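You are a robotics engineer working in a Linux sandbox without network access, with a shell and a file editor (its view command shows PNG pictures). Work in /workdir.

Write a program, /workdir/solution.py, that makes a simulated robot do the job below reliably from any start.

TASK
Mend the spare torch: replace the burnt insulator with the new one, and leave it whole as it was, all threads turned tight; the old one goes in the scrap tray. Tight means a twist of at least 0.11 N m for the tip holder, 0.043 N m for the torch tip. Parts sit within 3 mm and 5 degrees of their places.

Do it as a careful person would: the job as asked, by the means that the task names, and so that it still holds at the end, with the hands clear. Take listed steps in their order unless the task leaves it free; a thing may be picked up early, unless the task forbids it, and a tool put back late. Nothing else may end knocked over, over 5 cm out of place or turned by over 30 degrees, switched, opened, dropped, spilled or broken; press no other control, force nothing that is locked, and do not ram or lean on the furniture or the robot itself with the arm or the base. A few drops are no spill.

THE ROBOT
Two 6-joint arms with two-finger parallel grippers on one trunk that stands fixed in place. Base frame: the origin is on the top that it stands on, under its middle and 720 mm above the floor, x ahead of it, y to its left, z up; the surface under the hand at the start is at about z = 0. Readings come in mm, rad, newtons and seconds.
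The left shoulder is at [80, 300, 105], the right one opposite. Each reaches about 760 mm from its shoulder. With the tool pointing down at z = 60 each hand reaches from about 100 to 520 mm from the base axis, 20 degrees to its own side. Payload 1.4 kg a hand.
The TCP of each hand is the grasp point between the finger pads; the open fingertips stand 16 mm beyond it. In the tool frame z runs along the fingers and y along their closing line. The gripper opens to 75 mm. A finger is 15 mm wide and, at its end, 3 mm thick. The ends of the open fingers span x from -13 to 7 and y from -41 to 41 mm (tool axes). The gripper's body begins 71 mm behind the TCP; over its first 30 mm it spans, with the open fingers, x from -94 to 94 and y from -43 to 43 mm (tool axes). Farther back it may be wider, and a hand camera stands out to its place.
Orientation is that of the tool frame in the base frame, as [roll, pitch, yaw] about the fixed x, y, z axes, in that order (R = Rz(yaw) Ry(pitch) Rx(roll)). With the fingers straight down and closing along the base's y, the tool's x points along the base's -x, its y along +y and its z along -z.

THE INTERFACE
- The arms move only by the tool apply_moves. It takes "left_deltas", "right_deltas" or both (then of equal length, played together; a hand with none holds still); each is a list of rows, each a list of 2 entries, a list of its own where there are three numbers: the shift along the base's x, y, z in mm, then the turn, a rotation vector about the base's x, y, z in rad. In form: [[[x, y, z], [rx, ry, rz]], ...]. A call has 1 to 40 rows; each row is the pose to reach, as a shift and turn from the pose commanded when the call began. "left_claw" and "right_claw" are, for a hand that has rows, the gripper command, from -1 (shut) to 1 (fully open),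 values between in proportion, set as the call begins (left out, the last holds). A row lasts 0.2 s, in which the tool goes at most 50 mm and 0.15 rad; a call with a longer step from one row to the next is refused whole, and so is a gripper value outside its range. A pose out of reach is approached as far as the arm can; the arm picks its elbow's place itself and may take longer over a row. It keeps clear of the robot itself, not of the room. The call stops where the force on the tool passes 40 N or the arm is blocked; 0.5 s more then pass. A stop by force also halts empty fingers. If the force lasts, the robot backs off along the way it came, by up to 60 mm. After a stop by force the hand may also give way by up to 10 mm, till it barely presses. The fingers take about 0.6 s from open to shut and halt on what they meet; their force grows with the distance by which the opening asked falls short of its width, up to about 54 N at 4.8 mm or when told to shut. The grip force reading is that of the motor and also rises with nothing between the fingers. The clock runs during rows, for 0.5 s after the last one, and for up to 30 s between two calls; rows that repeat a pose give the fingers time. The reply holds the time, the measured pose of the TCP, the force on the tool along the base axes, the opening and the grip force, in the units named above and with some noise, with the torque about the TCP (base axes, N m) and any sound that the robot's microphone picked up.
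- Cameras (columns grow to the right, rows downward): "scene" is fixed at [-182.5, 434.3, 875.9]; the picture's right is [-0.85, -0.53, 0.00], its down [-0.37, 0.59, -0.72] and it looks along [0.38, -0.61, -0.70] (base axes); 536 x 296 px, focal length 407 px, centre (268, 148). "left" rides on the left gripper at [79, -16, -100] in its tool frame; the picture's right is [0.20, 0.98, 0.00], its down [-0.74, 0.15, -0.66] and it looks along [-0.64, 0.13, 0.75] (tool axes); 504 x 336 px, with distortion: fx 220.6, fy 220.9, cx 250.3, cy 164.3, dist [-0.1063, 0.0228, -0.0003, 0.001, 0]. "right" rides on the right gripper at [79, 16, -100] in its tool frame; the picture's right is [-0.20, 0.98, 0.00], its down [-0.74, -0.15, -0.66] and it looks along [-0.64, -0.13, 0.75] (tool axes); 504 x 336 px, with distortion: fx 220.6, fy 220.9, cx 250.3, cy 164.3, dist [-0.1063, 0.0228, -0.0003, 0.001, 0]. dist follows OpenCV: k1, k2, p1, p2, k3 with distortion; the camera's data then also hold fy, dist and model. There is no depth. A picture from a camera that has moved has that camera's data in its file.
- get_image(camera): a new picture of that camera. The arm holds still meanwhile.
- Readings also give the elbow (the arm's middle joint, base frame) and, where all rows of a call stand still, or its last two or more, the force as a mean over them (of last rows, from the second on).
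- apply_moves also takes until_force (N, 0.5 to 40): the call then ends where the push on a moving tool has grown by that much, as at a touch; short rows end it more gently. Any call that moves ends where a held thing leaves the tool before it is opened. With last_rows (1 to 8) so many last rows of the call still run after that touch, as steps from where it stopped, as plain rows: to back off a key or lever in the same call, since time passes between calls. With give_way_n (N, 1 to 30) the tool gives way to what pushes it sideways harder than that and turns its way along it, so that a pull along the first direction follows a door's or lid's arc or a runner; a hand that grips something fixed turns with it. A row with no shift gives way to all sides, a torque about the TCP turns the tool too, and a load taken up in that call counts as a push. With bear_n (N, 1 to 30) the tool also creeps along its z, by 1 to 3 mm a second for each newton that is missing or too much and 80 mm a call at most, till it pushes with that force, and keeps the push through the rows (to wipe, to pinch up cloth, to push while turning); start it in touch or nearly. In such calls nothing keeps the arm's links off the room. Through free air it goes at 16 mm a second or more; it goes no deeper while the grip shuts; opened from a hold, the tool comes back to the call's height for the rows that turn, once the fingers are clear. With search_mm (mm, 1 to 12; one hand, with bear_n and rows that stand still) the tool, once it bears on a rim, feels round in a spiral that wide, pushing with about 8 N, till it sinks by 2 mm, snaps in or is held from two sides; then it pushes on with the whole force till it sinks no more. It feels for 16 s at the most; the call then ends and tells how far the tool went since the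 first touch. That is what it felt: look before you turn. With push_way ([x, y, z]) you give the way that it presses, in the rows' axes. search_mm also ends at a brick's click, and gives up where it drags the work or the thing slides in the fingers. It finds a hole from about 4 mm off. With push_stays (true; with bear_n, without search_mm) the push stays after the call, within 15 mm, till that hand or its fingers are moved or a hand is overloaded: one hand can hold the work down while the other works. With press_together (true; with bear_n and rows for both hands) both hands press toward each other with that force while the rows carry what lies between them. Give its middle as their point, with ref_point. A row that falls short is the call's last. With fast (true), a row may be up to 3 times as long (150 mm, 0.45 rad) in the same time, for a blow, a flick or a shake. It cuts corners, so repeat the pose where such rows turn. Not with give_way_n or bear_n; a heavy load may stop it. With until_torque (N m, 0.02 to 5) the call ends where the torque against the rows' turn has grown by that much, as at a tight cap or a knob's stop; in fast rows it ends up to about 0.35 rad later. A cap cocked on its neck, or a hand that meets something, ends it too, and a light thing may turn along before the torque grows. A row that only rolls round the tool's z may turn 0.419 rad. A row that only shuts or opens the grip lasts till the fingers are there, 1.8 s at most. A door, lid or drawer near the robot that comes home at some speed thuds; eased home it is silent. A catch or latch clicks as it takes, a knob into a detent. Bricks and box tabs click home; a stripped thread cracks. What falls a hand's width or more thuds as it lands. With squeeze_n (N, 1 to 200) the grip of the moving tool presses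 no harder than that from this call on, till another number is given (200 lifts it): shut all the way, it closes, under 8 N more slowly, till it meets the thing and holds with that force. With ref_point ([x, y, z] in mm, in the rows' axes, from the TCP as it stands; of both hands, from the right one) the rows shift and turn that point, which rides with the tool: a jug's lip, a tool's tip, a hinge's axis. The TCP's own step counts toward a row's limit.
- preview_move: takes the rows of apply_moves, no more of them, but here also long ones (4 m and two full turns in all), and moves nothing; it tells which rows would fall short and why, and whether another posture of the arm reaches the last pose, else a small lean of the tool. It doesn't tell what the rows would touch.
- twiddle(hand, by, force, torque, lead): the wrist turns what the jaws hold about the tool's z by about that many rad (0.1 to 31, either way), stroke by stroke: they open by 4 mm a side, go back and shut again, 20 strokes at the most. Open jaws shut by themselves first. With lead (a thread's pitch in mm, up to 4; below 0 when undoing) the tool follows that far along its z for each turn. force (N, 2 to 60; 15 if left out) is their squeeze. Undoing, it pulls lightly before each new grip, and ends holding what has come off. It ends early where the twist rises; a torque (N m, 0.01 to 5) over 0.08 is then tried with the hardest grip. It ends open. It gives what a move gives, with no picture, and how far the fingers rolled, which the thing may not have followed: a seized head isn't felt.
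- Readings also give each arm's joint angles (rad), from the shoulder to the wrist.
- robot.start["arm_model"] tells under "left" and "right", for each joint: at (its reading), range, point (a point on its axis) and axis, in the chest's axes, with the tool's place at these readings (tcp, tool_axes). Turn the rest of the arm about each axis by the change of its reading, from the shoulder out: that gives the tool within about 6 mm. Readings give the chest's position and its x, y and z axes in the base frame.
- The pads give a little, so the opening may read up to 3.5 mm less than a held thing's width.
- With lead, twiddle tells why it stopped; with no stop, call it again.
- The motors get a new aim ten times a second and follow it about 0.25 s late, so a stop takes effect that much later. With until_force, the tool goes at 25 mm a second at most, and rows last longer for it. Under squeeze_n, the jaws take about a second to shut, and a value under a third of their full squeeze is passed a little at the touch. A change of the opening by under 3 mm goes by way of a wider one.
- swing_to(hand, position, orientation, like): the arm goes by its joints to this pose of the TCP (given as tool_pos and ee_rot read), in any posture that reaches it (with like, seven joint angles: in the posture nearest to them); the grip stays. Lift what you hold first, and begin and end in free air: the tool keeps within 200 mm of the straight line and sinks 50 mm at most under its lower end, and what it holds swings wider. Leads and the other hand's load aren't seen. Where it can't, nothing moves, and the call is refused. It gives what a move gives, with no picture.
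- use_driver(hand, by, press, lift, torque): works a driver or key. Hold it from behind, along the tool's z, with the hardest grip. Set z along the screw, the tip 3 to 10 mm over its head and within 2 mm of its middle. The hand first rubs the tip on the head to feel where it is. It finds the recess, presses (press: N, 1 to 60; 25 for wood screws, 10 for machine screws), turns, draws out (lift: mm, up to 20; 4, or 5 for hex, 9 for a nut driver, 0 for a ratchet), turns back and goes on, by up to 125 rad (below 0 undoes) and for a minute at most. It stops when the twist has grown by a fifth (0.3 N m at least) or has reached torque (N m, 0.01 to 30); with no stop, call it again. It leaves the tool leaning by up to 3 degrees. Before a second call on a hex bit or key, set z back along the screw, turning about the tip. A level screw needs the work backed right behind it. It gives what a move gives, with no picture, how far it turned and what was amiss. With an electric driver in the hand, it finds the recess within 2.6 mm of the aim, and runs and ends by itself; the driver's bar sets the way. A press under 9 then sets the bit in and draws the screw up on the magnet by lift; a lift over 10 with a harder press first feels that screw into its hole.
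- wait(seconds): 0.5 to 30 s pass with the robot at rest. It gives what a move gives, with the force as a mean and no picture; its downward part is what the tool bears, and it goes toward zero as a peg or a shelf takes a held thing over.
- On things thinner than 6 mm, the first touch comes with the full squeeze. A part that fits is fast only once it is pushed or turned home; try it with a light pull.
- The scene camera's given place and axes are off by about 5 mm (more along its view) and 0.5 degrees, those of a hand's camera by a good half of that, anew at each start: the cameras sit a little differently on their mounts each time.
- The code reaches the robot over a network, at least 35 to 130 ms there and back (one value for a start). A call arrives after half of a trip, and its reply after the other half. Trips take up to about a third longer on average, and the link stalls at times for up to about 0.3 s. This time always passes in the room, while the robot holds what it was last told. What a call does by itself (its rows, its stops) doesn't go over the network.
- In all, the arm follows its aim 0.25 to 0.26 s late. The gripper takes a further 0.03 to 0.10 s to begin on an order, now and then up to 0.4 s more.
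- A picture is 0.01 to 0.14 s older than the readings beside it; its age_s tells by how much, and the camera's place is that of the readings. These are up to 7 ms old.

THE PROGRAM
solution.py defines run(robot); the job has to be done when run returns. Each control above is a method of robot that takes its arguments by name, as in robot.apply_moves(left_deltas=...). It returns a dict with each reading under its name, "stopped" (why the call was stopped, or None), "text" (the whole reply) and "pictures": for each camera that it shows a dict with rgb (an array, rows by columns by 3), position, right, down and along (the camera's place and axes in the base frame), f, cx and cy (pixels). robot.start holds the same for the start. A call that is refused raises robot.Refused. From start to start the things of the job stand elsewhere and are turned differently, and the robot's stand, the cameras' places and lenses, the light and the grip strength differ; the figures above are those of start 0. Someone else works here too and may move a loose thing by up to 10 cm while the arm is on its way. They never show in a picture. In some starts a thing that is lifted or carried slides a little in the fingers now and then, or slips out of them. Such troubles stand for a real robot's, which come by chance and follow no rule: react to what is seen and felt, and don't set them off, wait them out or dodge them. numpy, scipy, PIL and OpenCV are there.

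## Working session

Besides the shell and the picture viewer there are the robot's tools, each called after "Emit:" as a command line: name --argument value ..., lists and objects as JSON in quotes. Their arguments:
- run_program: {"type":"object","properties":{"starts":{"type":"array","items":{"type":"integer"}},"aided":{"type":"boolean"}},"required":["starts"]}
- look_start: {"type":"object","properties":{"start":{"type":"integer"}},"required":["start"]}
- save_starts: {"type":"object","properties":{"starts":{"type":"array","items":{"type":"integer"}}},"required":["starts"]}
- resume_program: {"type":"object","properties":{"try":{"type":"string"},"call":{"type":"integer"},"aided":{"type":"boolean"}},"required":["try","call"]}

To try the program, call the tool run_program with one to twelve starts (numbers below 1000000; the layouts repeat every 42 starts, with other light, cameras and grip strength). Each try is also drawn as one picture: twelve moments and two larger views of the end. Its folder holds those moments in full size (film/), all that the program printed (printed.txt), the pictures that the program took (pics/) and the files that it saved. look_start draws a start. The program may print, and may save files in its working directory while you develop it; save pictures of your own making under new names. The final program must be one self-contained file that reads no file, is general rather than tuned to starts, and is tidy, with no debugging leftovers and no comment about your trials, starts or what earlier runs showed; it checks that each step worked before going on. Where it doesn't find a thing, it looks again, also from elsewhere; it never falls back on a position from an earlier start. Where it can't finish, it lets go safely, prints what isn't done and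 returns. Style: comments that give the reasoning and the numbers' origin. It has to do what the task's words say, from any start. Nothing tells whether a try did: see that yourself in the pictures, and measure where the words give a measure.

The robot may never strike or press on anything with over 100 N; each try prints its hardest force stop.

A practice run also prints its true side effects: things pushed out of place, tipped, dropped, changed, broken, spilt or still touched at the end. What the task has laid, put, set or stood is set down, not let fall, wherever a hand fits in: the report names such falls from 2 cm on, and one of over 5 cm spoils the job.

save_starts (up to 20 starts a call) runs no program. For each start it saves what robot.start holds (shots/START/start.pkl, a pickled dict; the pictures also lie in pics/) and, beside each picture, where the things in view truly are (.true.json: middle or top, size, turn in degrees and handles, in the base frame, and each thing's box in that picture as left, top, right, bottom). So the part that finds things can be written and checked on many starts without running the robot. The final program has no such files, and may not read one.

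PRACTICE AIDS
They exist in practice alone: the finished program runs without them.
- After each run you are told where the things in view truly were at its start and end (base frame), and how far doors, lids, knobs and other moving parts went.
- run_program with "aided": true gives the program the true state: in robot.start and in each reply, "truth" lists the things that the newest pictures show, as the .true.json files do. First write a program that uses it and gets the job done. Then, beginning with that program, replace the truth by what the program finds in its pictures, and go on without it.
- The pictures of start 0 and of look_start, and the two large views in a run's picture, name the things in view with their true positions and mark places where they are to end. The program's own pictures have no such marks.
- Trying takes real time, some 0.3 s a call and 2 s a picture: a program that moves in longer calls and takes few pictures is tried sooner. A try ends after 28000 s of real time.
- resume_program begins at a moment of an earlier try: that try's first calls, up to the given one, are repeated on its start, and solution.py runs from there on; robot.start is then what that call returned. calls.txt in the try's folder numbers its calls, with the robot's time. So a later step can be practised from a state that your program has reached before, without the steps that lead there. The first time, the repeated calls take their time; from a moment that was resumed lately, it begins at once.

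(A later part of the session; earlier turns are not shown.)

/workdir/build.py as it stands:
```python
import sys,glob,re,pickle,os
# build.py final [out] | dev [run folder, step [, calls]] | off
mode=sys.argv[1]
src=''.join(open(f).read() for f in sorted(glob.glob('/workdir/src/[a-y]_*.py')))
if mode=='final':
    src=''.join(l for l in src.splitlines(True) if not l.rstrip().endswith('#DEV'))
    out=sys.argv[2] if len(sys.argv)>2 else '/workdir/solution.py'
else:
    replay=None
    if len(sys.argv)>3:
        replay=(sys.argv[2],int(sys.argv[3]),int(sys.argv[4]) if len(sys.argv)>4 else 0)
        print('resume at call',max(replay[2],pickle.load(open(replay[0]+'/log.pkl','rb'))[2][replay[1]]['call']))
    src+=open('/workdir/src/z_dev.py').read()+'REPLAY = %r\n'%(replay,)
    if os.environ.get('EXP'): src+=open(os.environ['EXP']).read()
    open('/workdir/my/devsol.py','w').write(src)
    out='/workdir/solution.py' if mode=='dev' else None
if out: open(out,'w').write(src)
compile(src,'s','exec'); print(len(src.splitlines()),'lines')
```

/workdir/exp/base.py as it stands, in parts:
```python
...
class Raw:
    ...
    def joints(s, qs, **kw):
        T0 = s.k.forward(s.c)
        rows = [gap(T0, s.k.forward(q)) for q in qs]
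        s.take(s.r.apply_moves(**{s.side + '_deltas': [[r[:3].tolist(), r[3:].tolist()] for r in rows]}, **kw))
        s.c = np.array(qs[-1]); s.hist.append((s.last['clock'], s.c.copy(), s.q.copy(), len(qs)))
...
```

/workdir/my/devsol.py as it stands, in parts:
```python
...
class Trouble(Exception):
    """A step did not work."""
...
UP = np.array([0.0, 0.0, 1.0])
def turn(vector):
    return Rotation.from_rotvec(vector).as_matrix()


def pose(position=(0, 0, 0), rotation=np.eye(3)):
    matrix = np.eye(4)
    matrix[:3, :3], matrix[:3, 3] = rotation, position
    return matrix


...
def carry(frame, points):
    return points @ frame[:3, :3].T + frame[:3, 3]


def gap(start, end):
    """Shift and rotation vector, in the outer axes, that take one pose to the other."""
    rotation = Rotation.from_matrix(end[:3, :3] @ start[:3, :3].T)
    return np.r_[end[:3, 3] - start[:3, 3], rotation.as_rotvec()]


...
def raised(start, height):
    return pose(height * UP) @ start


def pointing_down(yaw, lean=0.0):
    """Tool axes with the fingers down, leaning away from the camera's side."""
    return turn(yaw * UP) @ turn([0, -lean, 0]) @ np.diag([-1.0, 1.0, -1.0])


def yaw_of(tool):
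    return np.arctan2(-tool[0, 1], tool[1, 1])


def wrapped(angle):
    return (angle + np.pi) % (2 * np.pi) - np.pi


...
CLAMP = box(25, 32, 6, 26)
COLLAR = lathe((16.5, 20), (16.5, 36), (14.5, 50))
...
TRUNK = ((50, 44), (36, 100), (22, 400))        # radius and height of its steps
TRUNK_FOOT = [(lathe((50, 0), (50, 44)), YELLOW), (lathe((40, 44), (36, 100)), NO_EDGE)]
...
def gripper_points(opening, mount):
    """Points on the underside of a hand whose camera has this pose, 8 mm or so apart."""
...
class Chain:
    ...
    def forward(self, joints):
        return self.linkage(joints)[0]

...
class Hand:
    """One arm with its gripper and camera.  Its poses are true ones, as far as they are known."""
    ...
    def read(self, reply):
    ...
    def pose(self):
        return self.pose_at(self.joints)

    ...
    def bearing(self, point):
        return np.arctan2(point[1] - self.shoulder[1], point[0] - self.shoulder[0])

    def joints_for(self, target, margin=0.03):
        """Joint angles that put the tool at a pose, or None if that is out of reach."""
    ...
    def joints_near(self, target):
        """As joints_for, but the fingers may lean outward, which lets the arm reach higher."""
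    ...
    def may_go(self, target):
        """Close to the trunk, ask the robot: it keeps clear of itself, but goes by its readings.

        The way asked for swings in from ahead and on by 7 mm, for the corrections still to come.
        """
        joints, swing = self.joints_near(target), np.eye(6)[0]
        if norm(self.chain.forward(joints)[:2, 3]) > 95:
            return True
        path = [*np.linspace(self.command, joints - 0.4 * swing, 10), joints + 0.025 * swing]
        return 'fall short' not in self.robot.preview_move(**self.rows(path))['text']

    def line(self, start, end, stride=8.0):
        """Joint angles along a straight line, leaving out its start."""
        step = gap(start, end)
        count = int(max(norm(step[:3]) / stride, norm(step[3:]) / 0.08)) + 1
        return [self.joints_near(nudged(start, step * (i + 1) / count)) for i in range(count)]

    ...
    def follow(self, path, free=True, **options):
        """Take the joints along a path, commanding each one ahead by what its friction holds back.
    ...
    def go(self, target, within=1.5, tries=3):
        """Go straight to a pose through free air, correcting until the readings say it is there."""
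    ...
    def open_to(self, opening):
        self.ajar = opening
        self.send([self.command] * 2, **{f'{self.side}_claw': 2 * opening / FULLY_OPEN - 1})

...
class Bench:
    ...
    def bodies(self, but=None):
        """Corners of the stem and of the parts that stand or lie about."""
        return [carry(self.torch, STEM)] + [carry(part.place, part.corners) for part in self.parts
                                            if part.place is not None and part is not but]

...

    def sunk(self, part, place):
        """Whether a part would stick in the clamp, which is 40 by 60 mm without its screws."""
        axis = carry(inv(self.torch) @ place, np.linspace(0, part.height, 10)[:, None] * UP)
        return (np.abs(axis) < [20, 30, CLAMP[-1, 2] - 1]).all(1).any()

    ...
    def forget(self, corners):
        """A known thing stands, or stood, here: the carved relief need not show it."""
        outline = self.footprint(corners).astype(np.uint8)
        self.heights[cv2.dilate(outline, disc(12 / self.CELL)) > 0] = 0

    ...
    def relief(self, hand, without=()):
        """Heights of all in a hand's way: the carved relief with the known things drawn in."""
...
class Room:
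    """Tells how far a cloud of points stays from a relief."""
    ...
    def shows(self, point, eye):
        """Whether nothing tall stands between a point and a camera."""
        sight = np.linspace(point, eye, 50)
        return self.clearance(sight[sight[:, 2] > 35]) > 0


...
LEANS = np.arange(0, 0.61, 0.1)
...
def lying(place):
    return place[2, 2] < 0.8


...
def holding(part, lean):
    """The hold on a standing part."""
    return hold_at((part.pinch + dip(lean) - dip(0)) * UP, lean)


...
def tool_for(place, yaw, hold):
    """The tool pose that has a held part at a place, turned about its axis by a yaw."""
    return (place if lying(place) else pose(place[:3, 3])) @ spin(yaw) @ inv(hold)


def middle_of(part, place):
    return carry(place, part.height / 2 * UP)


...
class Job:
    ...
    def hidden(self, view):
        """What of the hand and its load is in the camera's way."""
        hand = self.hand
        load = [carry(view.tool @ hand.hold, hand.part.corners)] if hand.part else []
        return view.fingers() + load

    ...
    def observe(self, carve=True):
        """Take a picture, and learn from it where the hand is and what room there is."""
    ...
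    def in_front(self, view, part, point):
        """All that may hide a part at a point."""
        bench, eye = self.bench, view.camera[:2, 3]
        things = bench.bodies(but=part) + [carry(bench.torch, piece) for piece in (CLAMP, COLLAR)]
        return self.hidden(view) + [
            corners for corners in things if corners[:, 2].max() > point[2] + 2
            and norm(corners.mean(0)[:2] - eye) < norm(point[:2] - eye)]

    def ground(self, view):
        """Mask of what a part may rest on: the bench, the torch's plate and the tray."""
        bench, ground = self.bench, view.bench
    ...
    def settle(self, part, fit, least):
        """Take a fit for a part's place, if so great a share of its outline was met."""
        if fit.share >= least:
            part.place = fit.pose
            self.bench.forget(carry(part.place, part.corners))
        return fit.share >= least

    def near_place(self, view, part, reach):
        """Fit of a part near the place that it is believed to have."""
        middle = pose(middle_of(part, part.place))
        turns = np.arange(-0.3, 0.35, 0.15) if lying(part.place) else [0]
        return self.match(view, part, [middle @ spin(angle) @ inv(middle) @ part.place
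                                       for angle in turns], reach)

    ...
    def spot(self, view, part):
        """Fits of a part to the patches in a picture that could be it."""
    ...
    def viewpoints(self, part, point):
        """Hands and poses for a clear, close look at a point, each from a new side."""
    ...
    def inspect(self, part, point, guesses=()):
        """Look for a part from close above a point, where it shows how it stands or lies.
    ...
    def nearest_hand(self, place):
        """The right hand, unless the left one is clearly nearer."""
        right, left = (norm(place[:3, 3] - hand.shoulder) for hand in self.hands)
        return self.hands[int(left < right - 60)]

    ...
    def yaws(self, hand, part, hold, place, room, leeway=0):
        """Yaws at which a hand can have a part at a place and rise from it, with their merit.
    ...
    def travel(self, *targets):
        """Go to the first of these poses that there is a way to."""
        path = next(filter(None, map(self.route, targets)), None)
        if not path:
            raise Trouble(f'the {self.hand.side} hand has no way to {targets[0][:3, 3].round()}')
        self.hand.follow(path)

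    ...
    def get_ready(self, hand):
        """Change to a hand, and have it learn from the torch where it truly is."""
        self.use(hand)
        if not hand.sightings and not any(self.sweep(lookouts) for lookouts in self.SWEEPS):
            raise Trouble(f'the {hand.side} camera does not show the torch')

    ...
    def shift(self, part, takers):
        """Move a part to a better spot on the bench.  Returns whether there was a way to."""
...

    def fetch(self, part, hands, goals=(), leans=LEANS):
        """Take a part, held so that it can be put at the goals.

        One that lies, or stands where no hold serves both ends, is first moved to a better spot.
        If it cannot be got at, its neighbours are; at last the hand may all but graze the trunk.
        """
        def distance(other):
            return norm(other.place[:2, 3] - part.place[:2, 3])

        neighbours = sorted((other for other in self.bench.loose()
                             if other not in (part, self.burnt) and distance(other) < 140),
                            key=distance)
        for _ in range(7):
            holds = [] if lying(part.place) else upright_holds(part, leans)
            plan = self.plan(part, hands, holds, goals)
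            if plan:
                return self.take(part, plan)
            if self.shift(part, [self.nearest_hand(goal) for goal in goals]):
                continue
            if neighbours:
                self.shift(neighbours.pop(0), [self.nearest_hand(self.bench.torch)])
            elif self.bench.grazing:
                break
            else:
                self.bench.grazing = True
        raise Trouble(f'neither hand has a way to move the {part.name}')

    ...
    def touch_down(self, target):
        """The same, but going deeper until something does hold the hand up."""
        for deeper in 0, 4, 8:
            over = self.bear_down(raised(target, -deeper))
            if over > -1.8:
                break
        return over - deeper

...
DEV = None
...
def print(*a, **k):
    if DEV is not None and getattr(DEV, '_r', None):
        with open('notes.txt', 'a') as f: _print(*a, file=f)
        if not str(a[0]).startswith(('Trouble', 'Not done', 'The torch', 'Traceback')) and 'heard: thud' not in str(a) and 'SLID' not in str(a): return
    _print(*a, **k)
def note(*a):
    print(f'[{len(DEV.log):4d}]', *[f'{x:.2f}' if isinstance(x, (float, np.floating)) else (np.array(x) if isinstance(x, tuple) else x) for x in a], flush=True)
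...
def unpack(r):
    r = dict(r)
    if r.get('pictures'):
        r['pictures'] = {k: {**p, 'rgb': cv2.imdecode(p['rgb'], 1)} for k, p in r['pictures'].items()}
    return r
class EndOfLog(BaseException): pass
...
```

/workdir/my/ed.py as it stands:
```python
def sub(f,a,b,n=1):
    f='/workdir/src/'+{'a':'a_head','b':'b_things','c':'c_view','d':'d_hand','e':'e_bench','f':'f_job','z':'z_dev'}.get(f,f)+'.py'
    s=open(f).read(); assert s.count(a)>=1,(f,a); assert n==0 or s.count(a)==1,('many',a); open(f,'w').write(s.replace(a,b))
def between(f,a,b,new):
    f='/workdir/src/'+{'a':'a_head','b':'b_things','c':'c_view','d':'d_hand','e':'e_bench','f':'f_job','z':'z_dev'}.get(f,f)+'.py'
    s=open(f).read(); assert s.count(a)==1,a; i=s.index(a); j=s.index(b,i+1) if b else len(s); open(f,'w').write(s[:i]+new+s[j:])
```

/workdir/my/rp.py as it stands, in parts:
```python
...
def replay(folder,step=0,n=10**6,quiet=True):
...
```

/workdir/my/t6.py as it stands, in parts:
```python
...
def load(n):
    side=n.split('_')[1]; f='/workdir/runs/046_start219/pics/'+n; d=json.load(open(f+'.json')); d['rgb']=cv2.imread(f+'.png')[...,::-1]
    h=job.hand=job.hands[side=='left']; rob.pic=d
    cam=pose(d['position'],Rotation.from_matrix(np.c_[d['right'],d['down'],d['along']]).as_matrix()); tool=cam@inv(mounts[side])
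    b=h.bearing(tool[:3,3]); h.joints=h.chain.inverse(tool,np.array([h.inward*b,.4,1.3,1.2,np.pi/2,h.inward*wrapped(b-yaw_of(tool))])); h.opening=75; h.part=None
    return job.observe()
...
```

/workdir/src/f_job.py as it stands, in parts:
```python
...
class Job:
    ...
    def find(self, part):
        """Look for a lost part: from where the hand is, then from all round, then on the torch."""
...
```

```bash
cd /workdir && cp -r src src_bak7 && cat > my/e52.py <<'EOF'
import sys; sys.path.insert(0,'/workdir/my')
from ed import *
sub('f', """        things = bench.bodies(but=part) + [carry(bench.torch, piece) for piece in (CLAMP, COLLAR)]
        return self.hidden(view) + [
            corners for corners in things if corners[:, 2].max() > point[2] + 2
            and norm(corners.mean(0)[:2] - eye) < norm(point[:2] - eye)]
""", """        things = bench.bodies(but=part) + [carry(bench.torch, piece) for piece in (CLAMP, COLLAR)]
        things = [corners for corners in things if corners[:, 2].max() > point[2] + 2
                  and norm(corners.mean(0)[:2] - eye) < norm(point[:2] - eye)]
        if (eye - bench.trunk[:2, 3]) @ bench.outward(point)[:2] < TRUNK[0][0]:
            things += [carry(bench.trunk, corners) for corners, _ in TRUNK_FOOT]
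        return self.hidden(view) + things
""")
sub('e', """    def sunk(self, part, place):
""", """    def outward(self, point):
        \"\"\"The level direction from the trunk to a point.\"\"\"
        way = (point - self.trunk[:3, 3]) * [1, 1, 0]
        return way / norm(way)

    def sunk(self, part, place):
""")
sub('f', """    def fetch(self, part, hands, goals=(), leans=LEANS):
""", """    def plan_rake(self, part, pull):
        \"\"\"A hand and its pose with the shut fingertips on a ring's bore, fit for a pull; or None.

        The hand turns its flat side to the trunk and leans away from it.  It leans toward its
        camera too, so that a corner of the fingertips dips into the bore.
        \"\"\"
        outward, best = pull / norm(pull), (-np.inf, None)
        bore = carry(part.place, part.height * UP) + 2 * outward
        for hand in self.hands:
            room, points = Room(self.bench.relief(hand, [part])), gripper_points(0, hand.mount)
            for side, swing, lean in product((1, -1), (0, 0.3, -0.3, 0.6, -0.6), (0.45, 0.6, 0.3)):
                yaw = np.arctan2(outward[1], outward[0]) + side * np.pi / 2 + swing
                axes = turn(lean * np.cross(UP, outward)) @ pointing_down(yaw, 0.3)
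                low = pose(bore - axes @ [3, 0, 16], axes)
                way = low, pose(pull) @ low, raised(low, 45)
                clearance = min(room.clearance(carry(tool, points)) for tool in way)
                merit = clearance - 10 * abs(swing) - 3 * abs(wrapped(yaw - hand.bearing(bore)))
                if clearance and merit > best[0] and all(
                        hand.joints_for(tool, 0.05) is not None for tool in way) and hand.may_go(low):
                    best = merit, (hand, low)
        note('rake plan', best[0], best[1] and (best[1][0].side, best[1][1][:3, 2]).__repr__())  #DEV
        return best[1]

    def rake(self, part):
        \"\"\"Draw a ring 30 mm out from the trunk.  Returns whether there was a way to.\"\"\"
        bench, planned = self.bench, part.place
        if (part in (self.nozzle, self.holder) or lying(planned)
                or norm(gap(bench.trunk, planned)[:2]) > 80):
            return False
        bench.grazing, pull = True, 30 * bench.outward(planned[:3, 3])
        plan = self.plan_rake(part, pull)
        if plan:
            hand, low = plan
            self.get_ready(hand)
            hand.open_to(0)
            self.travel(raised(low, 45))
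            for height in 20, 8, 8:
                fit = self.near_place(self.observe(), part, 8)
                if not self.settle(part, fit, 0.57) and height > 8:
                    part.place = None
                    raise Trouble(f'the {part.name} is not where it was')
                hand.go(pose(gap(planned, part.place)[:3]) @ raised(low, height))
            self.touch_down(raised(hand.pose, -10))
            hand.follow(hand.line(hand.pose, pose(pull - 3 * UP) @ hand.pose, 3), free=False)
            note('  raked', gap(low, hand.pose)[:3], hand.reply[hand.side + '_contact_force'])  #DEV
            hand.go(raised(hand.pose, 45), tries=1)
            part.place = pose(pull) @ part.place
            if not self.inspect(part, middle_of(part, part.place)):
                part.place = None
                raise Trouble(f'the {part.name} is not where it was drawn to')
        bench.grazing = False
        return plan is not None

    def fetch(self, part, hands, goals=(), leans=LEANS):
""")
sub('f', """            if self.shift(part, [self.nearest_hand(goal) for goal in goals]):
                continue
""", """            if self.shift(part, [self.nearest_hand(goal) for goal in goals]) or self.rake(part):
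                continue
""")
EOF
python my/e52.py && python build.py off && cat > my/t7.py <<'EOF'
from t6 import *
devsol.note=lambda *a:None
b=job.bench; job.hand=job.hands[0]
for n in ['209_right','212_right','217_right','225_right','267_right','270_right','273_right']:
    job.new.place=None; v=load(n); print(n,[((middle_of(job.new,f.pose)-b.trunk[:3,3]).round(1),round(f.share,2),f.count) for f in job.spot(v,job.new)])
b.grazing=True
for az in (-1.4,-1.1,-.7,-.35,0,.26,.6,1.0,1.4):
    row=[]
    for r in (56,60,65,72):
        o=np.array([np.cos(az),np.sin(az),0]); job.new.place=pose(b.trunk[:3,3]+r*o); b.forget(carry(job.new.place,job.new.corners))
        p=job.plan_rake(job.new,30*o)
        row.append(p and f"{p[0].side[0]} z{p[1][2,2]:.2f} yaw{wrapped(yaw_of(p[1])-az):.2f}")
    print(az,row,flush=True)
EOF
cd my && time python t7.py
```

```text
2117 lines
209_right [(array([55.3, 13.8,  6. ]), np.float64(0.95), 22), (array([58.7,  8.7, 10.5]), np.float64(0.72), 25)]
212_right [(array([54.8, 14. ,  6. ]), np.float64(0.93), 29), (array([58.5,  8.8, 10.5]), np.float64(0.9), 20)]
217_right [(array([54.8, 13. ,  6. ]), np.float64(0.93), 45), (array([57.1,  8.5, 10.5]), np.float64(0.62), 40)]
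225_right [(array([55.4, 14.9,  6. ]), np.float64(0.95), 22), (array([58.7,  9.6, 10.5]), np.float64(0.76), 17)]
267_right [(array([59.7,  9.1, 10.5]), np.float64(0.61), 18)]
270_right [(array([54.8, 12.1,  6. ]), np.float64(0.71), 86), (array([57.3, 11.9, 10.5]), np.float64(0.47), 59)]
273_right [(array([54.9, 12. ,  6. ]), np.float64(0.76), 86), (array([57.4, 11.9, 10.5]), np.float64(0.46), 59)]
-1.4 ['r z-0.86 yaw1.57', 'r z-0.86 yaw1.57', 'r z-0.86 yaw1.57', 'r z-0.91 yaw1.57']
-1.1 ['r z-0.86 yaw1.57', 'r z-0.86 yaw1.57', 'r z-0.86 yaw1.57', 'r z-0.91 yaw1.57']
-0.7 ['r z-0.86 yaw1.57', 'r z-0.86 yaw1.57', 'r z-0.86 yaw1.57', 'r z-0.86 yaw1.57']
-0.35 ['l z-0.82 yaw-1.90', 'l z-0.82 yaw-1.90', 'l z-0.82 yaw-1.90', 'l z-0.89 yaw-1.88']
0 [None, None, None, None]
0.26 ['r z-0.86 yaw1.57', 'r z-0.86 yaw1.57', 'r z-0.86 yaw1.57', 'r z-0.86 yaw1.57']
0.6 ['l z-0.86 yaw-1.57', 'l z-0.86 yaw-1.57', 'l z-0.86 yaw-1.57', 'l z-0.86 yaw-1.57']
1.0 ['l z-0.86 yaw-1.57', 'l z-0.86 yaw-1.57', 'l z-0.86 yaw-1.57', 'l z-0.86 yaw-1.57']
1.4 ['l z-0.86 yaw-1.57', 'l z-0.86 yaw-1.57', 'l z-0.86 yaw-1.57', 'l z-0.91 yaw-1.57']
real	0m3.866s
user	0m3.951s
sys	0m0.112s
```

```bash
cd /workdir && cat > my/e53.py <<'EOF'
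import sys; sys.path.insert(0,'/workdir/my')
from ed import *
between('f', "    def plan_rake(self, part, pull):", "    def fetch(self, part, hands, goals=(), leans=LEANS):", '''    def plan_rake(self, part):
        """A hand, its pose with the shut fingertips on a ring's bore, and a pull; or None.

        The hand turns its flat side to the trunk and leans away from it.  It leans toward its
        camera too, so that a corner of the fingertips dips into the bore.
        """
        outward, best = self.bench.outward(part.place[:3, 3]), (-np.inf, None)
        bore = carry(part.place, part.height * UP) + 2 * outward
        for hand in self.hands:
            room, points = Room(self.bench.relief(hand, [part])), gripper_points(0, hand.mount)
            for far, side, swing, lean in product((30, 15), (1, -1), (0, 0.3, -0.3, 0.6, -0.6),
                                                  (0.45, 0.6, 0.3)):
                yaw = np.arctan2(outward[1], outward[0]) + side * np.pi / 2 + swing
                axes = turn(lean * np.cross(UP, outward)) @ pointing_down(yaw, 0.3)
                low = pose(bore - axes @ [3, 0, 16], axes)
                way = low, pose(far * outward) @ low, raised(low, 45)
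                clearance = min(room.clearance(carry(tool, points)) for tool in way)
                twist = abs(wrapped(yaw - hand.bearing(bore)))
                merit = clearance + far / 2 - 10 * abs(swing) - 3 * twist
                in_reach = (hand.joints_for(tool, 0.05) is not None for tool in way)
                if clearance and merit > best[0] and all(in_reach) and hand.may_go(low):
                    best = merit, (hand, low, far * outward)
        note('rake plan', best[0], best[1] and (best[1][0].side, best[1][1][:3, 2], best[1][2]).__repr__())  #DEV
        return best[1]

    def rake(self, part):
        """Draw out a ring that is too near the trunk to grip.  Returns whether there was a way to."""
        bench, planned = self.bench, part.place
        if (part in (self.nozzle, self.holder) or lying(planned)
                or norm(gap(bench.trunk, planned)[:2]) > 80):
            return False
        bench.grazing = True
        plan = self.plan_rake(part)
        if plan:
            hand, low, pull = plan
            self.get_ready(hand)
            hand.open_to(0)
            self.travel(raised(low, 45))
            for height in 20, 8, 8:
                fit = self.near_place(self.observe(), part, 8)
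                if not self.settle(part, fit, 0.57) and height > 8:
                    part.place = None
                    raise Trouble(f'the {part.name} is not where it was')
                hand.go(pose(gap(planned, part.place)[:3]) @ raised(low, height))
            self.touch_down(raised(hand.pose, -10))
            hand.follow(hand.line(hand.pose, pose(pull - 3 * UP) @ hand.pose, 3), free=False)
            note('  raked', gap(low, hand.pose)[:3], hand.reply[hand.side + '_contact_force'])  #DEV
            hand.go(raised(hand.pose, 45), tries=1)
            part.place = pose(pull) @ part.place
            if not self.inspect(part, middle_of(part, part.place)):
                part.place = None
                raise Trouble(f'the {part.name} is not where it was drawn to')
        bench.grazing = False
        return plan is not None

''')
EOF
cat my/ed.py; python my/e53.py && grep -c "def fetch" src/f_job.py && cat > exp/sync.py <<'EOF'
_resume = resume
def resume(job):
    k = _resume(job)
    r = DEV.wait(seconds=0.5)
    for h in job.hands:
        h.read(r)
        r2 = DEV.swing_to(hand=h.side, position=list(r[f'{h.side}_tool_pos']), orientation=list(r[f'{h.side}_ee_rot']))
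        h.command = h.joints.copy(); h.read(r2); h.part = None
    job.new.place = None
    _steps = job.steps
    try: job.find(job.new)
    except Trouble as t: print('Trouble', t)
    return k
ATTEMPTS = 3
_cp = checkpoint
def checkpoint(job, index, name):
    if index == 6: raise EndOfLog('ring is on')
    _cp(job, index, name)
EOF
EXP=exp/sync.py python build.py dev runs/048_start219 5; sed -n 150,170p runs/046_start219/calls.txt | tr '\n' ';'
```

```text
def sub(f,a,b,n=1):
    f='/workdir/src/'+{'a':'a_head','b':'b_things','c':'c_view','d':'d_hand','e':'e_bench','f':'f_job','z':'z_dev'}.get(f,f)+'.py'
    s=open(f).read(); assert s.count(a)>=1,(f,a); assert n==0 or s.count(a)==1,('many',a); open(f,'w').write(s.replace(a,b))
def between(f,a,b,new):
    f='/workdir/src/'+{'a':'a_head','b':'b_things','c':'c_view','d':'d_hand','e':'e_bench','f':'f_job','z':'z_dev'}.get(f,f)+'.py'
    s=open(f).read(); assert s.count(a)==1,a; i=s.index(a); j=s.index(b,i+1) if b else len(s); open(f,'w').write(s[:i]+new+s[j:])
1
resume at call 144
2137 lines
150 322.1 s apply_moves;151 329.9 s apply_moves;152 330.0 s get_image;153 332.4 s apply_moves;154 333.4 s apply_moves;155 336.0 s apply_moves;156 336.1 s get_image;157 336.4 s preview_move;158 336.7 s preview_move;159 336.8 s preview_move;160 336.9 s preview_move;161 337.0 s preview_move;162 348.7 s apply_moves;163 350.4 s apply_moves;164 351.6 s apply_moves;165 355.6 s apply_moves;166 355.6 s get_image;167 357.9 s apply_moves;168 358.0 s get_image;169 360.9 s apply_moves;170 361.0 s get_image;
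```

Emit:
resume_program --try "046_start219" --call 166 --aided true

```text
start 219: the program ran to its end; ended at 474 s after 78 calls; force stops 0; side effects: none; picture: runs/049_start219/film.png
truly, at the start (base frame, mm): new insulator middle [62.0, 88.0, 6.0], turned 68.0 degrees; torch nozzle middle [165.0, -5.0, 94.0], turned -90.0 degrees; scrap tray top [228.0, 171.0, 4.0], turned 80.0 degrees; leaflet middle [516.0, -127.0, 133.0], turned -85.0 degrees; scrap tray middle [228.0, 171.0, 14.0], turned 80.0 degrees
truly, at the end (base frame, mm): new insulator middle [54.0, 15.0, 6.0], turned 61.0 degrees; gas diffuser middle [82.0, -109.0, 9.0], turned -101.0 degrees; tip holder middle [266.0, -195.0, 11.0], turned -60.0 degrees; torch tip middle [266.0, -195.0, 31.0], turned -60.0 degrees; torch nozzle middle [266.0, -73.0, 44.0], turned -112.0 degrees; burnt insulator middle [231.0, 178.0, 10.0], turned -91.0 degrees; scrap tray top [228.0, 171.0, 4.0], turned 80.0 degrees; scrap tray middle [228.0, 171.0, 14.0], turned 80.0 degrees; leaflet middle [516.0, -127.0, 133.0], turned -85.0 degrees
Trouble the new insulator was not found
Traceback (most recent call last):
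  File "solution.py", line 2114, in run
    try: _run(DEV)
         ~~~~^^^^^
  File "solution.py", line 2033, in run
    step()
    ~~~~^^
  File "solution.py", line 1981, in <lambda>
    ('fitting the new insulator', lambda: self.fit_ring(self.new)),
                                          ~~~~~~~~~~~~~^^^^^^^^^^
  File "solution.py", line 1921, in fit_ring
    self.fetch(part, self.hands, [self.bench.seat(part.seat)])
    ~~~~~~~~~~^^^^^^^^^^^^^^^^^^^^^^^^^^^^^^^^^^^^^^^^^^^^^^^^
  File "solution.py", line 1700, in fetch
    neighbours = sorted((other for other in self.bench.loose()
  File "solution.py", line 1701, in <genexpr>
    if other not in (part, self.burnt) and distance(other) < 140),
                                           ~~~~~~~~^^^^^^^
  File "solution.py", line 1698, in distance
    return norm(other.place[:2, 3] - part.place[:2, 3])
                                     ~~~~~~~~~~^^^^^^^
TypeError: 'NoneType' object is not subscriptable
```

```bash
cd /workdir && grep -v "truth\|      go" runs/049_start219/notes.txt | cut -c1-150 | head -70
```

```text
[ 147] FIND new insulator
[ 148]   seen no plate 0.00 0
[ 148] travel [  12.04 -381.73  160.  ] clear 15 at 193.07 160.00 3
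[ 153]   seen no plate 0.00 0
[ 155]   seen no plate 0.97 61
[ 157]   seen no plate 0.98 58
[ 159]   seen [-0.65 -0.86  0.56  0.31 -0.23 -0.14] 0.99 201 at [   2.87 -227.97  187.92]
[ 161]   seen [ 0.56  0.22 -0.4   0.17 -0.24 -0.21] 0.88 133 at [-101.07 -162.39  189.19]
[ 163]   seen [-1.82  0.69  0.23  0.21  0.17  0.24] 0.95 155 at [ -60.15 -172.71  190.86]
[ 163] trunk? [30.26 30.01  0.  ] 0.13 67
[ 163] trunk? [15.56 21.6   0.  ] 0.86 120
[ 163] trunk? [14.8  21.35  0.  ] 0.74 126
[ 163]   match new insulator  [-109.79   25.75    6.  ] 0.86 28
[ 163]   match new insulator lying [-106.44   20.52   10.5 ] 0.82 22
[ 163]   match new insulator  [-109.39   25.25    6.  ] 0.79 24
[ 163]   match new insulator lying [-101.41   19.12   10.5 ] 0.23 22
[ 163]   match new insulator  [ 116.72 -181.25    6.  ] 0.06 16
[ 163]   match new insulator lying [ 104.93 -196.64   10.5 ] 0.00 0
[ 163]   match new insulator  [-110.     24.12    6.  ] 0.97 64
[ 163]   match new insulator lying [-106.27   19.94   10.5 ] 0.55 62
[ 163]   match new insulator  [-109.47   21.25    6.  ] 0.90 41
[ 163]   match new insulator lying [-106.38   14.91   10.5 ] 0.62 50
[ 168] travel [ -57.8  -172.72  160.  ] clear 15 at 190.61 160.00 4
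[ 173]   seen [-0.88  0.41 -0.03  0.04 -0.05  0.04] 0.95 153 at [ -22.35 -198.18  189.98]
[ 175]   seen no plate 0.99 70
[ 177]   seen [-2.3  -0.47  0.8   0.03 -0.12  0.08] 0.99 195 at [  21.25 -265.43  190.77]
[ 179]   seen [-0.45 -1.6   0.45  0.08 -0.22 -0.25] 0.98 239 at [ -36.59 -183.01  191.67]
[ 181]   seen [-1.23  0.32  0.19  0.11  0.09 -0.14] 0.93 152 at [-101.58 -160.42  189.19]
[ 181] trunk? [15.08 21.57  0.  ] 0.73 128
[ 181] trunk? [-30. -30.   0.] 0.00 0
[ 181] trunk? [-30. -30.   0.] 0.00 0
[ 181] trunk? [14.84 21.54  0.  ] 0.85 103
[ 181]   match new insulator  [-109.39   26.02    6.  ] 0.87 23
[ 181]   match new insulator lying [-106.18   20.39   10.5 ] 0.83 18
[ 181]   match new insulator  [ 114.43 -180.37    6.  ] 0.00 16
[ 181]   match new insulator lying [ 100.  -182.9   10.5] 0.00 0
[ 181]   match new insulator  [-114.32   14.22    6.  ] 0.00 0
[ 181]   match new insulator lying [-113.14    8.34   10.5 ] 0.00 0
[ 181]   match new insulator  [-109.78   24.86    6.  ] 0.93 44
[ 181]   match new insulator lying [-105.18   19.94   10.5 ] 0.66 41
[ 181] travel [ -65.06 -169.67  160.  ] clear 15 at 189.03 160.00 6
[ 186] mount [  83.23  -15.3  -102.74] 0.84 112
[ 190]   seen no plate 0.00 0
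[ 192]   seen no plate 0.00 0
[ 194]   plate? [153.34   1.84   0.  ] [153.93  -7.01  -3.52] 0.71 117
[ 194]   plate? [151.97  22.1    0.  ] [154.94  16.47  14.18] 0.75 115
[ 194]   plate? [154.71 -18.42   0.  ] [153.76 -12.2   -7.41] 0.71 116
[ 194]   seen no plate 0.00 0
[ 196]   plate? [152.58   7.48   0.  ] [154.61   0.44  -3.81] 0.82 225
[ 196]   plate? [149.07  21.73   0.  ] [154.54   0.81  -3.45] 0.81 226
[ 196]   plate? [156.1   -6.78   0.  ] [154.67   0.11  -4.16] 0.82 224
[ 196]   seen [20.66  9.24  4.26 -0.25 -3.04 -1.62] 0.82 225 at [ 23.95 215.46 194.16]
[ 198]   plate? [181.9    6.37   0.  ] [182.97   5.46   3.01] 0.86 125
[ 198]   plate? [ 576.08 -365.09    0.  ] [ 549.08 -362.09   15.  ] 0.00 0
[ 198]   plate? [171.57  17.52   0.  ] [182.13   6.32   4.27] 0.83 127
[ 198]   plate? [192.24  -4.78   0.  ] [183.77   4.67   1.76] 0.88 125
[ 198]   seen [-1.77  2.76 -0.92  0.39  0.6   0.1 ] 0.82 130 at [-105.18  148.65  187.59]
[ 200]   plate? [180.99  14.85   0.  ] [183.59   9.58   0.8 ] 0.80 143
[ 200]   plate? [ 552.5  -372.69    0.  ] [ 532.41 -350.79   14.81] 0.23 40
[ 200]   plate? [174.34  28.51   0.  ] [183.23  10.39   1.73] 0.79 144
[ 200]   plate? [187.65   1.19   0.  ] [183.98   8.71  -0.15] 0.80 144
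[ 200]   seen [-2.07  0.56 -0.2   0.04  0.31 -0.42] 0.80 146 at [-59.95 154.64 189.25]
[ 200] trunk? [29.38 30.44  0.  ] 0.15 34
[ 200] trunk? [15.41 18.37  0.  ] 0.89 116
[ 200] trunk? [14.56 18.64  0.  ] 0.90 136
[ 200]   match new insulator  [-109.96   22.3     6.  ] 0.69 59
[ 200]   match new insulator lying [-108.74   26.66   10.5 ] 0.65 40
[ 200]   match new insulator  [-109.42   22.24    6.  ] 0.88 41
[ 200]   match new insulator lying [-110.02   25.81   10.5 ] 0.70 30
[ 200]   match new insulator  [-110.16   23.45    6.  ] 1.00 16
```

```bash
cd /workdir && cat > my/e54.py <<'EOF'
import sys; sys.path.insert(0,'/workdir/my')
from ed import *
between('f', "    def viewpoints(self, part, point):", "    def inspect(self", '''    def viewpoints(self, part, point):
        """Hands and poses for a clear, close look at a point, each from a new side.

        The fingers are over the point, or at least 120 mm out from the trunk.
        """
        bench, eyes, nearest = self.bench, [], self.nearest_hand(pose(point))
        under = point + max(120 - norm(point[:2] - bench.trunk[:2, 3]), 0) * bench.outward(point)
        for hand in nearest, *set(self.hands) - {nearest}:
            room = Room(bench.relief(hand, [part]))
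            for lean, height in product((0, 0.3, 0.6, -0.3), (70, 110, 150)):
                place, hold = pose([*under[:2], height]), holding(part, lean)
                for _, yaw in sorted(self.yaws(hand, part, hold, place, room), reverse=True):
                    tool = tool_for(place, yaw, hold)
                    eye, seen = (tool @ hand.mount)[:3, 3], carry(inv(tool @ hand.mount), point)
                    if (norm(seen[:2]) < 0.7 * seen[2] and room.shows(point, eye)
                            and all(norm(eye - other) > 70 for other in eyes)):
                        eyes.append(eye)
                        yield hand, tool

''')
EOF
python my/e54.py && python build.py off && cat > my/t7.py <<'EOF'
from t6 import *
devsol.note=lambda *a:None
b=job.bench; job.hand=job.hands[0]
for n in ['209_right','212_right','217_right','225_right']: load(n)
for az in (-1.4,-1.1,-.7,-.35,0,.26,.6,1.0,1.4):
    row=[]
    for r in (56,72):
        b.grazing=False
        o=np.array([np.cos(az),np.sin(az),0]); job.new.place=pose(b.trunk[:3,3]+r*o); b.forget(carry(job.new.place,job.new.corners))
        pt=middle_of(job.new,job.new.place)
        row.append([(h.side[0],((t@h.mount)[:3,3]-pt).round().tolist()) for h,t in islice(job.viewpoints(job.new,pt),2)])
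        b.grazing=True; p=job.plan_rake(job.new)
        row.append(p and f"{p[0].side[0]} z{p[1][2,2]:.2f} yaw{wrapped(yaw_of(p[1])-az):.2f} {norm(p[2]):.0f}")
    print(az,*row,flush=True)
EOF
cd my && time python t7.py | sed 's/\.0//g'
```

```text
2124 lines
-1.4 [('r', [-63, -88, 180]), ('r', [84, -90, 180])] r z-0.86 yaw1.57 30 [('r', [-66, -72, 180]), ('r', [82, -74, 180])] r z-0.91 yaw1.57 30
-1.1 [('r', [-32, -106, 180]), ('r', [106, -67, 180])] r z-0.86 yaw1.57 30 [('r', [-39, -92, 180]), ('r', [99, -52, 180])] r z-0.91 yaw1.57 30
-0.7 [('r', [10, -109, 180]), ('r', [125, -22, 180])] r z-0.86 yaw1.57 30 [('r', [-2, -99, 180]), ('r', [-41, -32, 180])] r z-0.86 yaw1.57 30
-0.35 [('r', [47, -99, 180]), ('r', [135, -97, 154])] l z-0.82 yaw-1.90 30 [('r', [31, -93, 180]), ('r', [-28, -44, 180])] l z-0.89 yaw-1.88 30
0 [('r', [32, -71, 180]), ('r', [91, -73, 220])] r z-0.86 yaw1.57 15 [('r', [16, -71, 180]), ('r', [-19, 41, 180])] None
0.26 [('l', [55, 96, 183]), ('l', [154, 75, 156])] r z-0.86 yaw1.57 30 [('l', [39, 92, 183]), ('l', [-21, 56, 183])] r z-0.86 yaw1.57 30
0.6 [('l', [18, 109, 183]), ('l', [-23, 63, 223])] l z-0.86 yaw-1.57 30 [('l', [5, 100, 183]), ('l', [-39, 44, 183])] l z-0.86 yaw-1.57 30
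1 [('l', [-25, 108, 183]), ('l', [115, 48, 183])] l z-0.86 yaw-1.57 30 [('l', [-33, 95, 183]), ('l', [-53, 27, 183])] l z-0.86 yaw-1.57 30
1.4 [('l', [-67, 81, 183]), ('l', [87, 88, 183])] l z-0.86 yaw-1.57 30 [('l', [-70, 65, 183]), ('l', [85, 72, 183])] l z-0.91 yaw-1.57 30
real	0m4.593s
user	0m4.593s
sys	0m0.116s
```

```bash
cd /workdir && EXP=exp/sync.py python build.py dev runs/048_start219 5
```

```text
resume at call 144
2142 lines
```

Emit:
resume_program --try "046_start219" --call 166 --aided true

```text
start 219: the program ran to its end; ended at 601 s after 259 calls; force stops 0; side effects: none; picture: runs/050_start219/film.png
truly, at the start (base frame, mm): new insulator middle [62.0, 88.0, 6.0], turned 68.0 degrees; torch nozzle middle [165.0, -5.0, 94.0], turned -90.0 degrees; scrap tray top [228.0, 171.0, 4.0], turned 80.0 degrees; leaflet middle [516.0, -127.0, 133.0], turned -85.0 degrees; scrap tray middle [228.0, 171.0, 14.0], turned 80.0 degrees
truly, at the end (base frame, mm): new insulator middle [54.0, 15.0, 6.0], turned 61.0 degrees; gas diffuser middle [294.0, -304.0, 9.0], turned -158.0 degrees; tip holder middle [266.0, -195.0, 11.0], turned -60.0 degrees; torch nozzle middle [266.0, -73.0, 44.0], turned -112.0 degrees; burnt insulator middle [231.0, 178.0, 10.0], turned -91.0 degrees; scrap tray top [228.0, 171.0, 4.0], turned 80.0 degrees; scrap tray middle [228.0, 171.0, 14.0], turned 80.0 degrees; leaflet middle [516.0, -127.0, 133.0], turned -85.0 degrees
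Trouble in fitting the new insulator: neither hand has a way to move the new insulator.
Trouble in fitting the new insulator: neither hand has a way to move the new insulator.
Trouble in fitting the new insulator: neither hand has a way to move the new insulator.
Not done: fitting the new insulator, fitting the gas diffuser, screwing the tip holder tight, making sure that the tip is tight, fitting the nozzle, clearing the hands
```

```bash
cd /workdir && grep -v "      go" runs/050_start219/notes.txt | sed 's/\(truth new insulator [^;]*\);.*/\1/' | grep -v "truth [^n]\|plate?\|trunk?" | cut -c1-150 | sed -n '20,110p'
```

```text
[ 163]   match new insulator  [-109.99   24.15    6.  ] 0.91 65
[ 163]   match new insulator lying [-106.92   19.99   10.5 ] 0.55 62
[ 163]   match new insulator  [-109.65   21.27    6.  ] 0.97 40
[ 163]   match new insulator lying [-108.4    13.85   10.5 ] 0.76 42
[ 163] travel [ -57.55 -172.83  160.  ] clear 15 at 190.61 160.00 4
         truth new insulator [54.0, 15.0, 6.0]
[ 168] mount [  83.22  -15.3  -102.77] 0.84 111
         truth new insulator [54.0, 15.0, 6.0]
[ 170]   seen no plate 0.00 0
         truth new insulator [54.0, 15.0, 6.0]
[ 172]   seen no plate 0.00 0
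         truth new insulator [54.0, 15.0, 6.0]
[ 174]   seen no plate 0.00 0
         truth new insulator [54.0, 15.0, 6.0]
[ 176]   seen [20.35  8.9   3.87 -0.27 -3.08 -1.63] 0.81 226 at [ 24.14 216.12 194.17]
         truth new insulator [54.0, 15.0, 6.0]
[ 178]   seen [-1.68  3.03 -1.03  0.5   0.58  0.14] 0.85 134 at [-104.59  147.94  187.81]
         truth new insulator [54.0, 15.0, 6.0]
[ 180]   seen [-1.94  0.68  0.25  0.08  0.25 -0.42] 0.80 145 at [-60.35 154.9  189.17]
[ 181] travel [-46.44  32.28  89.5 ] clear 9 at 189.10 114.50 12
         truth new insulator [54.0, 15.0, 6.0]
[ 183]   seen [-2.14  1.78 -2.34 -0.15 -0.35  0.14] 0.98 263 at [-49.06  34.96  85.41]
[ 183]   match new insulator  [ 455.37 -167.71    6.  ] 0.06 16
[ 183]   match new insulator lying [ 446.2  -167.77   10.5 ] 0.00 0
[ 183]   match new insulator  [526.34 -41.27   6.  ] 0.26 39
[ 183]   match new insulator lying [508.28 -39.06  10.5 ] 0.30 40
[ 183]   match new insulator  [-110.03   23.47    6.  ] 0.75 102
[ 183]   match new insulator lying [-108.2   25.7   10.5] 0.47 78
[ 183] STEP 5 fitting the new insulator cpu 5.15
[ 183] plan new insulator None
[ 183] plan new insulator None
[ 192] rake plan -inf None
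[ 192] plan gas diffuser ('right', np.float64(13.8), 'lean', np.float64(-0.0), 'swing', np.float64(-0.39))
[ 192] TAKE gas diffuser
[ 192] travel [-65.06 150.72 160.  ] clear 15 at 125.41 160.00 9
[ 196] travel [ -86.78 -102.08   58.  ] clear 15 at 191.42 128.00 38
         truth new insulator [54.0, 15.0, 6.0]
[ 199]   seen no plate 1.00 69
[ 199]   match gas diffuser  [ -86.94 -102.12    9.44] 0.88 115
[ 201]   lowered [-0.2  -1.26 -0.18] [0.9, 1.0, 10.0] [0.0, 0.15, -0.05]
[ 201]   floor 0.44 -> 0.26
         truth new insulator [54.0, 15.0, 6.0]
[ 204]   seen no plate 0.88 69
[ 204]   match gas diffuser  [ -86.8  -101.64    9.26] 0.90 137
[ 204]   off by [ 0.24  1.    0.61  0.02 -0.05 -0.07]
[ 206]   shut 19.70 25.90
         truth new insulator [54.0, 15.0, 6.0]
[ 208]   seen no plate 1.00 33
[ 208]   held gas diffuser [ 0.09  0.29 -0.2 ] 0.65 96 | slid [ 3.59 -6.5  -3.04] 0.45 98 opening 19.70
[ 208] park gas diffuser [ 300. -294.] 15.00 False
[ 208] SET DOWN gas diffuser
[ 208] travel [ 118.74 -303.62   57.35] clear 15 at 122.84 122.84 26
         truth new insulator [54.0, 15.0, 6.0]
[ 211]   seen no plate 0.00 0
[ 211]   held gas diffuser [-0.15  0.86  0.09] 0.75 96 | slid [-0.89  2.46  1.83] 0.80 94 opening 19.70
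[ 212]   lowered [-1.14  0.44  0.24] [0.9, 1.2, 9.4] [-0.02, -0.01, -0.02]
         truth new insulator [54.0, 15.0, 6.0]
[ 216]   seen no plate 0.00 0
[ 216]   match gas diffuser  [ 118.56 -302.71   11.23] 0.94 116
[ 216] plan new insulator None
[ 216] plan new insulator None
[ 225] rake plan -inf None
[ 225] plan new insulator None
[ 225] plan new insulator None
[ 234] rake plan -inf None
[ 234] plan new insulator None
[ 234] plan new insulator None
[ 243] rake plan -inf None
[ 243] plan new insulator None
[ 243] plan new insulator None
[ 252] rake plan -inf None
[ 252] plan new insulator None
[ 252] plan new insulator None
[ 261] rake plan -inf None
[ 261] plan new insulator None
[ 261] plan new insulator None
[ 270] rake plan -inf None
Trouble in fitting the new insulator: neither hand has a way to move the new insulator.
[ 273] travel [  30.52 -305.05  160.  ] clear 15 at 119.49 160.00 7
         truth new insulator [54.0, 15.0, 6.0]
[ 278]   seen no plate 0.00 0
         truth new insulator [54.0, 15.0, 6.0]
[ 280]   seen no plate 0.96 69
         truth new insulator [54.0, 15.0, 6.0]
[ 282]   seen no plate 0.98 57
         truth new insulator [54.0, 15.0, 6.0]
[ 284]   seen [-1.54 -1.09  1.    0.07 -0.02 -0.22] 1.00 213 at [   3.6  -226.5   191.79]
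         truth new insulator [54.0, 15.0, 6.0]
[ 286]   seen [-0.58 -0.26 -0.18  0.25 -0.17 -0.22] 0.92 130 at [-100.68 -159.24  190.77]
         truth new insulator [54.0, 15.0, 6.0]
[ 288]   seen [-1.55  0.84  0.7   0.18  0.13  0.26] 0.96 157 at [ -59.07 -171.1   189.89]
```

```bash
cd /workdir && cat > my/t8.py <<'EOF'
import pickle,sys
s,log,st=pickle.load(open(f'/workdir/runs/{sys.argv[1]}/log.pkl','rb'))
for i in range(int(sys.argv[2]),int(sys.argv[3])):
    n,k,r=log[i]
    if n=='preview_move': print(i+1,r['text'][:260].replace('\n',' '))
EOF
python my/t8.py 050_start219 183 192; python my/t8.py 050_start219 216 225 | cut -c1-160; cd my; cat > t7.py <<'EOF'
from rp import *
job=replay('runs/050_start219',5,183) if 0 else None
start,log,states=pickle.load(open('/workdir/runs/050_start219/log.pkl','rb'))
class R:
    start=unpack(start)
    def preview_move(s,**k): return {'text':'fall short'}
job=Job(R())
class D: log=[]; step=5
D.states=states; devsol.DEV=D; resume(job); b=job.bench; b.grazing=True
print(job.new.place[:3,3]-b.trunk[:3,3])
def mg(h,t):
    j=h.joints_near(t); f=h.chain.forward(j); print(h.side,'true tip',carry(t,np.array([0,0,16.]))-b.trunk[:3,3],'read tip',carry(f,np.array([0,0,16.])),'z',t[:3,2],f[:3,2],'yaw',round(yaw_of(t),2)); return False
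Hand.may_go=mg
job.plan_rake(job.new)
EOF
python t7.py
```

```text
184 right hand would fall short: row 11 (row 11: the arm would meet the other arm; short by 122.0 mm and 0.384 rad; no clear posture reaches the last pose from here)
185 right hand would fall short: row 11 (row 11: the arm would meet the other arm; short by 94.0 mm and 0.297 rad; no clear posture reaches the last pose from here)
186 right hand would fall short: row 11 (row 11: the arm would meet the other arm; short by 126.0 mm and 0.401 rad; no clear posture reaches the last pose from here)
187 right hand would fall short: row 11 (row 11: the arm would meet the other arm; short by 100.0 mm and 0.314 rad; no clear posture reaches the last pose from here)
188 right hand would fall short: row 11 (row 11: the arm would meet the other arm; short by 122.0 mm and 0.384 rad; no clear posture reaches the last pose from here)
189 right hand would fall short: row 11 (row 11: the arm would meet the other arm; short by 116.0 mm and 0.367 rad; no clear posture reaches the last pose from here)
190 left hand would fall short: row 11 (row 11: the arm would meet the robot's body; short by 14.0 mm and 0.052 rad; no clear posture reaches the last pose from here)
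191 left hand would fall short: row 11 (row 11: the arm would meet the robot's body; short by 14.0 mm and 0.052 rad; no clear posture reaches the last pose from here)
192 left hand would fall short: row 11 (row 11: the arm would meet the robot's body; short by 13.0 mm and 0.052 rad; no clear posture reaches the last pose from here)
217 right hand would fall short: row 11 (row 11: the arm would meet the robot's body; short by 31.0 mm and 0.105 rad; no clear posture reaches the last pose fro
218 right hand would fall short: row 11 (row 11: the arm would meet the robot's body; short by 30.0 mm and 0.087 rad; no clear posture reaches the last pose fro
219 right hand would fall short: row 11 (row 11: the arm would meet the robot's body; short by 31.0 mm and 0.105 rad; no clear posture reaches the last pose fro
220 right hand would fall short: row 11 (row 11: the arm would meet the robot's body; short by 31.0 mm and 0.105 rad; no clear posture reaches the last pose fro
221 right hand would fall short: row 11 (row 11: the arm would meet the robot's body; short by 31.0 mm and 0.105 rad; no clear posture reaches the last pose fro
222 right hand would fall short: row 11 (row 11: the arm would meet the robot's body; short by 33.0 mm and 0.105 rad; no clear posture reaches the last pose fro
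223 left hand would fall short: row 11 (row 11: the arm would meet the robot's body; short by 15.0 mm and 0.052 rad; no clear posture reaches the last pose from
224 left hand would fall short: row 11 (row 11: the arm would meet the robot's body; short by 14.0 mm and 0.052 rad; no clear posture reaches the last pose from
225 left hand would fall short: row 11 (row 11: the arm would meet the robot's body; short by 14.0 mm and 0.052 rad; no clear posture reaches the last pose fromTraceback (most recent call last):
  File "/workdir/my/t7.py", line 9, in <module>
    D.states=states; devsol.DEV=D; resume(job); b=job.bench; b.grazing=True
                                   ~~~~~~^^^^^
  File "/workdir/my/devsol.py", line 2128, in resume
    r = DEV.wait(seconds=0.5)
        ^^^^^^^^
AttributeError: type object 'D' has no attribute 'wait'
```

```bash
cd /workdir && python build.py off >/dev/null; cd my; python t7.py
```

```text
[54.86 14.49  0.  ]
right true tip [55.73 17.55 13.17] read tip [45.72 30.83 17.21] z [-0.55  0.15 -0.82] [-0.54  0.18 -0.82] yaw 2.16
right true tip [55.38 17.07 13.65] read tip [46.16 28.67 15.47] z [-0.72  0.06 -0.69] [-0.7   0.08 -0.7 ] yaw 2.52
right true tip [56.43 17.87 12.8 ] read tip [46.19 31.68 17.29] z [-0.48  0.18 -0.86] [-0.47  0.22 -0.86] yaw 1.83
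right true tip [56.54 17.9  12.73] read tip [46.89 30.7  15.78] z [-0.6   0.15 -0.79] [-0.59  0.18 -0.79] yaw 1.83
right true tip [55.73 17.55 13.17] read tip [45.72 30.83 17.21] z [-0.55  0.15 -0.82] [-0.54  0.18 -0.82] yaw 2.16
right true tip [55.15 17.01 13.5 ] read tip [45.45 29.8  16.9 ] z [-0.61  0.09 -0.79] [-0.6   0.12 -0.79] yaw 2.48
left true tip [57.13 12.26 13.17] read tip [60.15 21.84 13.23] z [-0.41 -0.4  -0.82] [-0.43 -0.38 -0.82] yaw -1.64
left true tip [56.36 12.44 13.5 ] read tip [59.33 21.9  13.87] z [-0.48 -0.38 -0.79] [-0.5  -0.37 -0.78] yaw -1.96
left true tip [56.59 12.5  13.65] read tip [59.17 20.9  15.11] z [-0.59 -0.41 -0.69] [-0.61 -0.4  -0.68] yaw -2.0
[   0] rake plan -inf None
```

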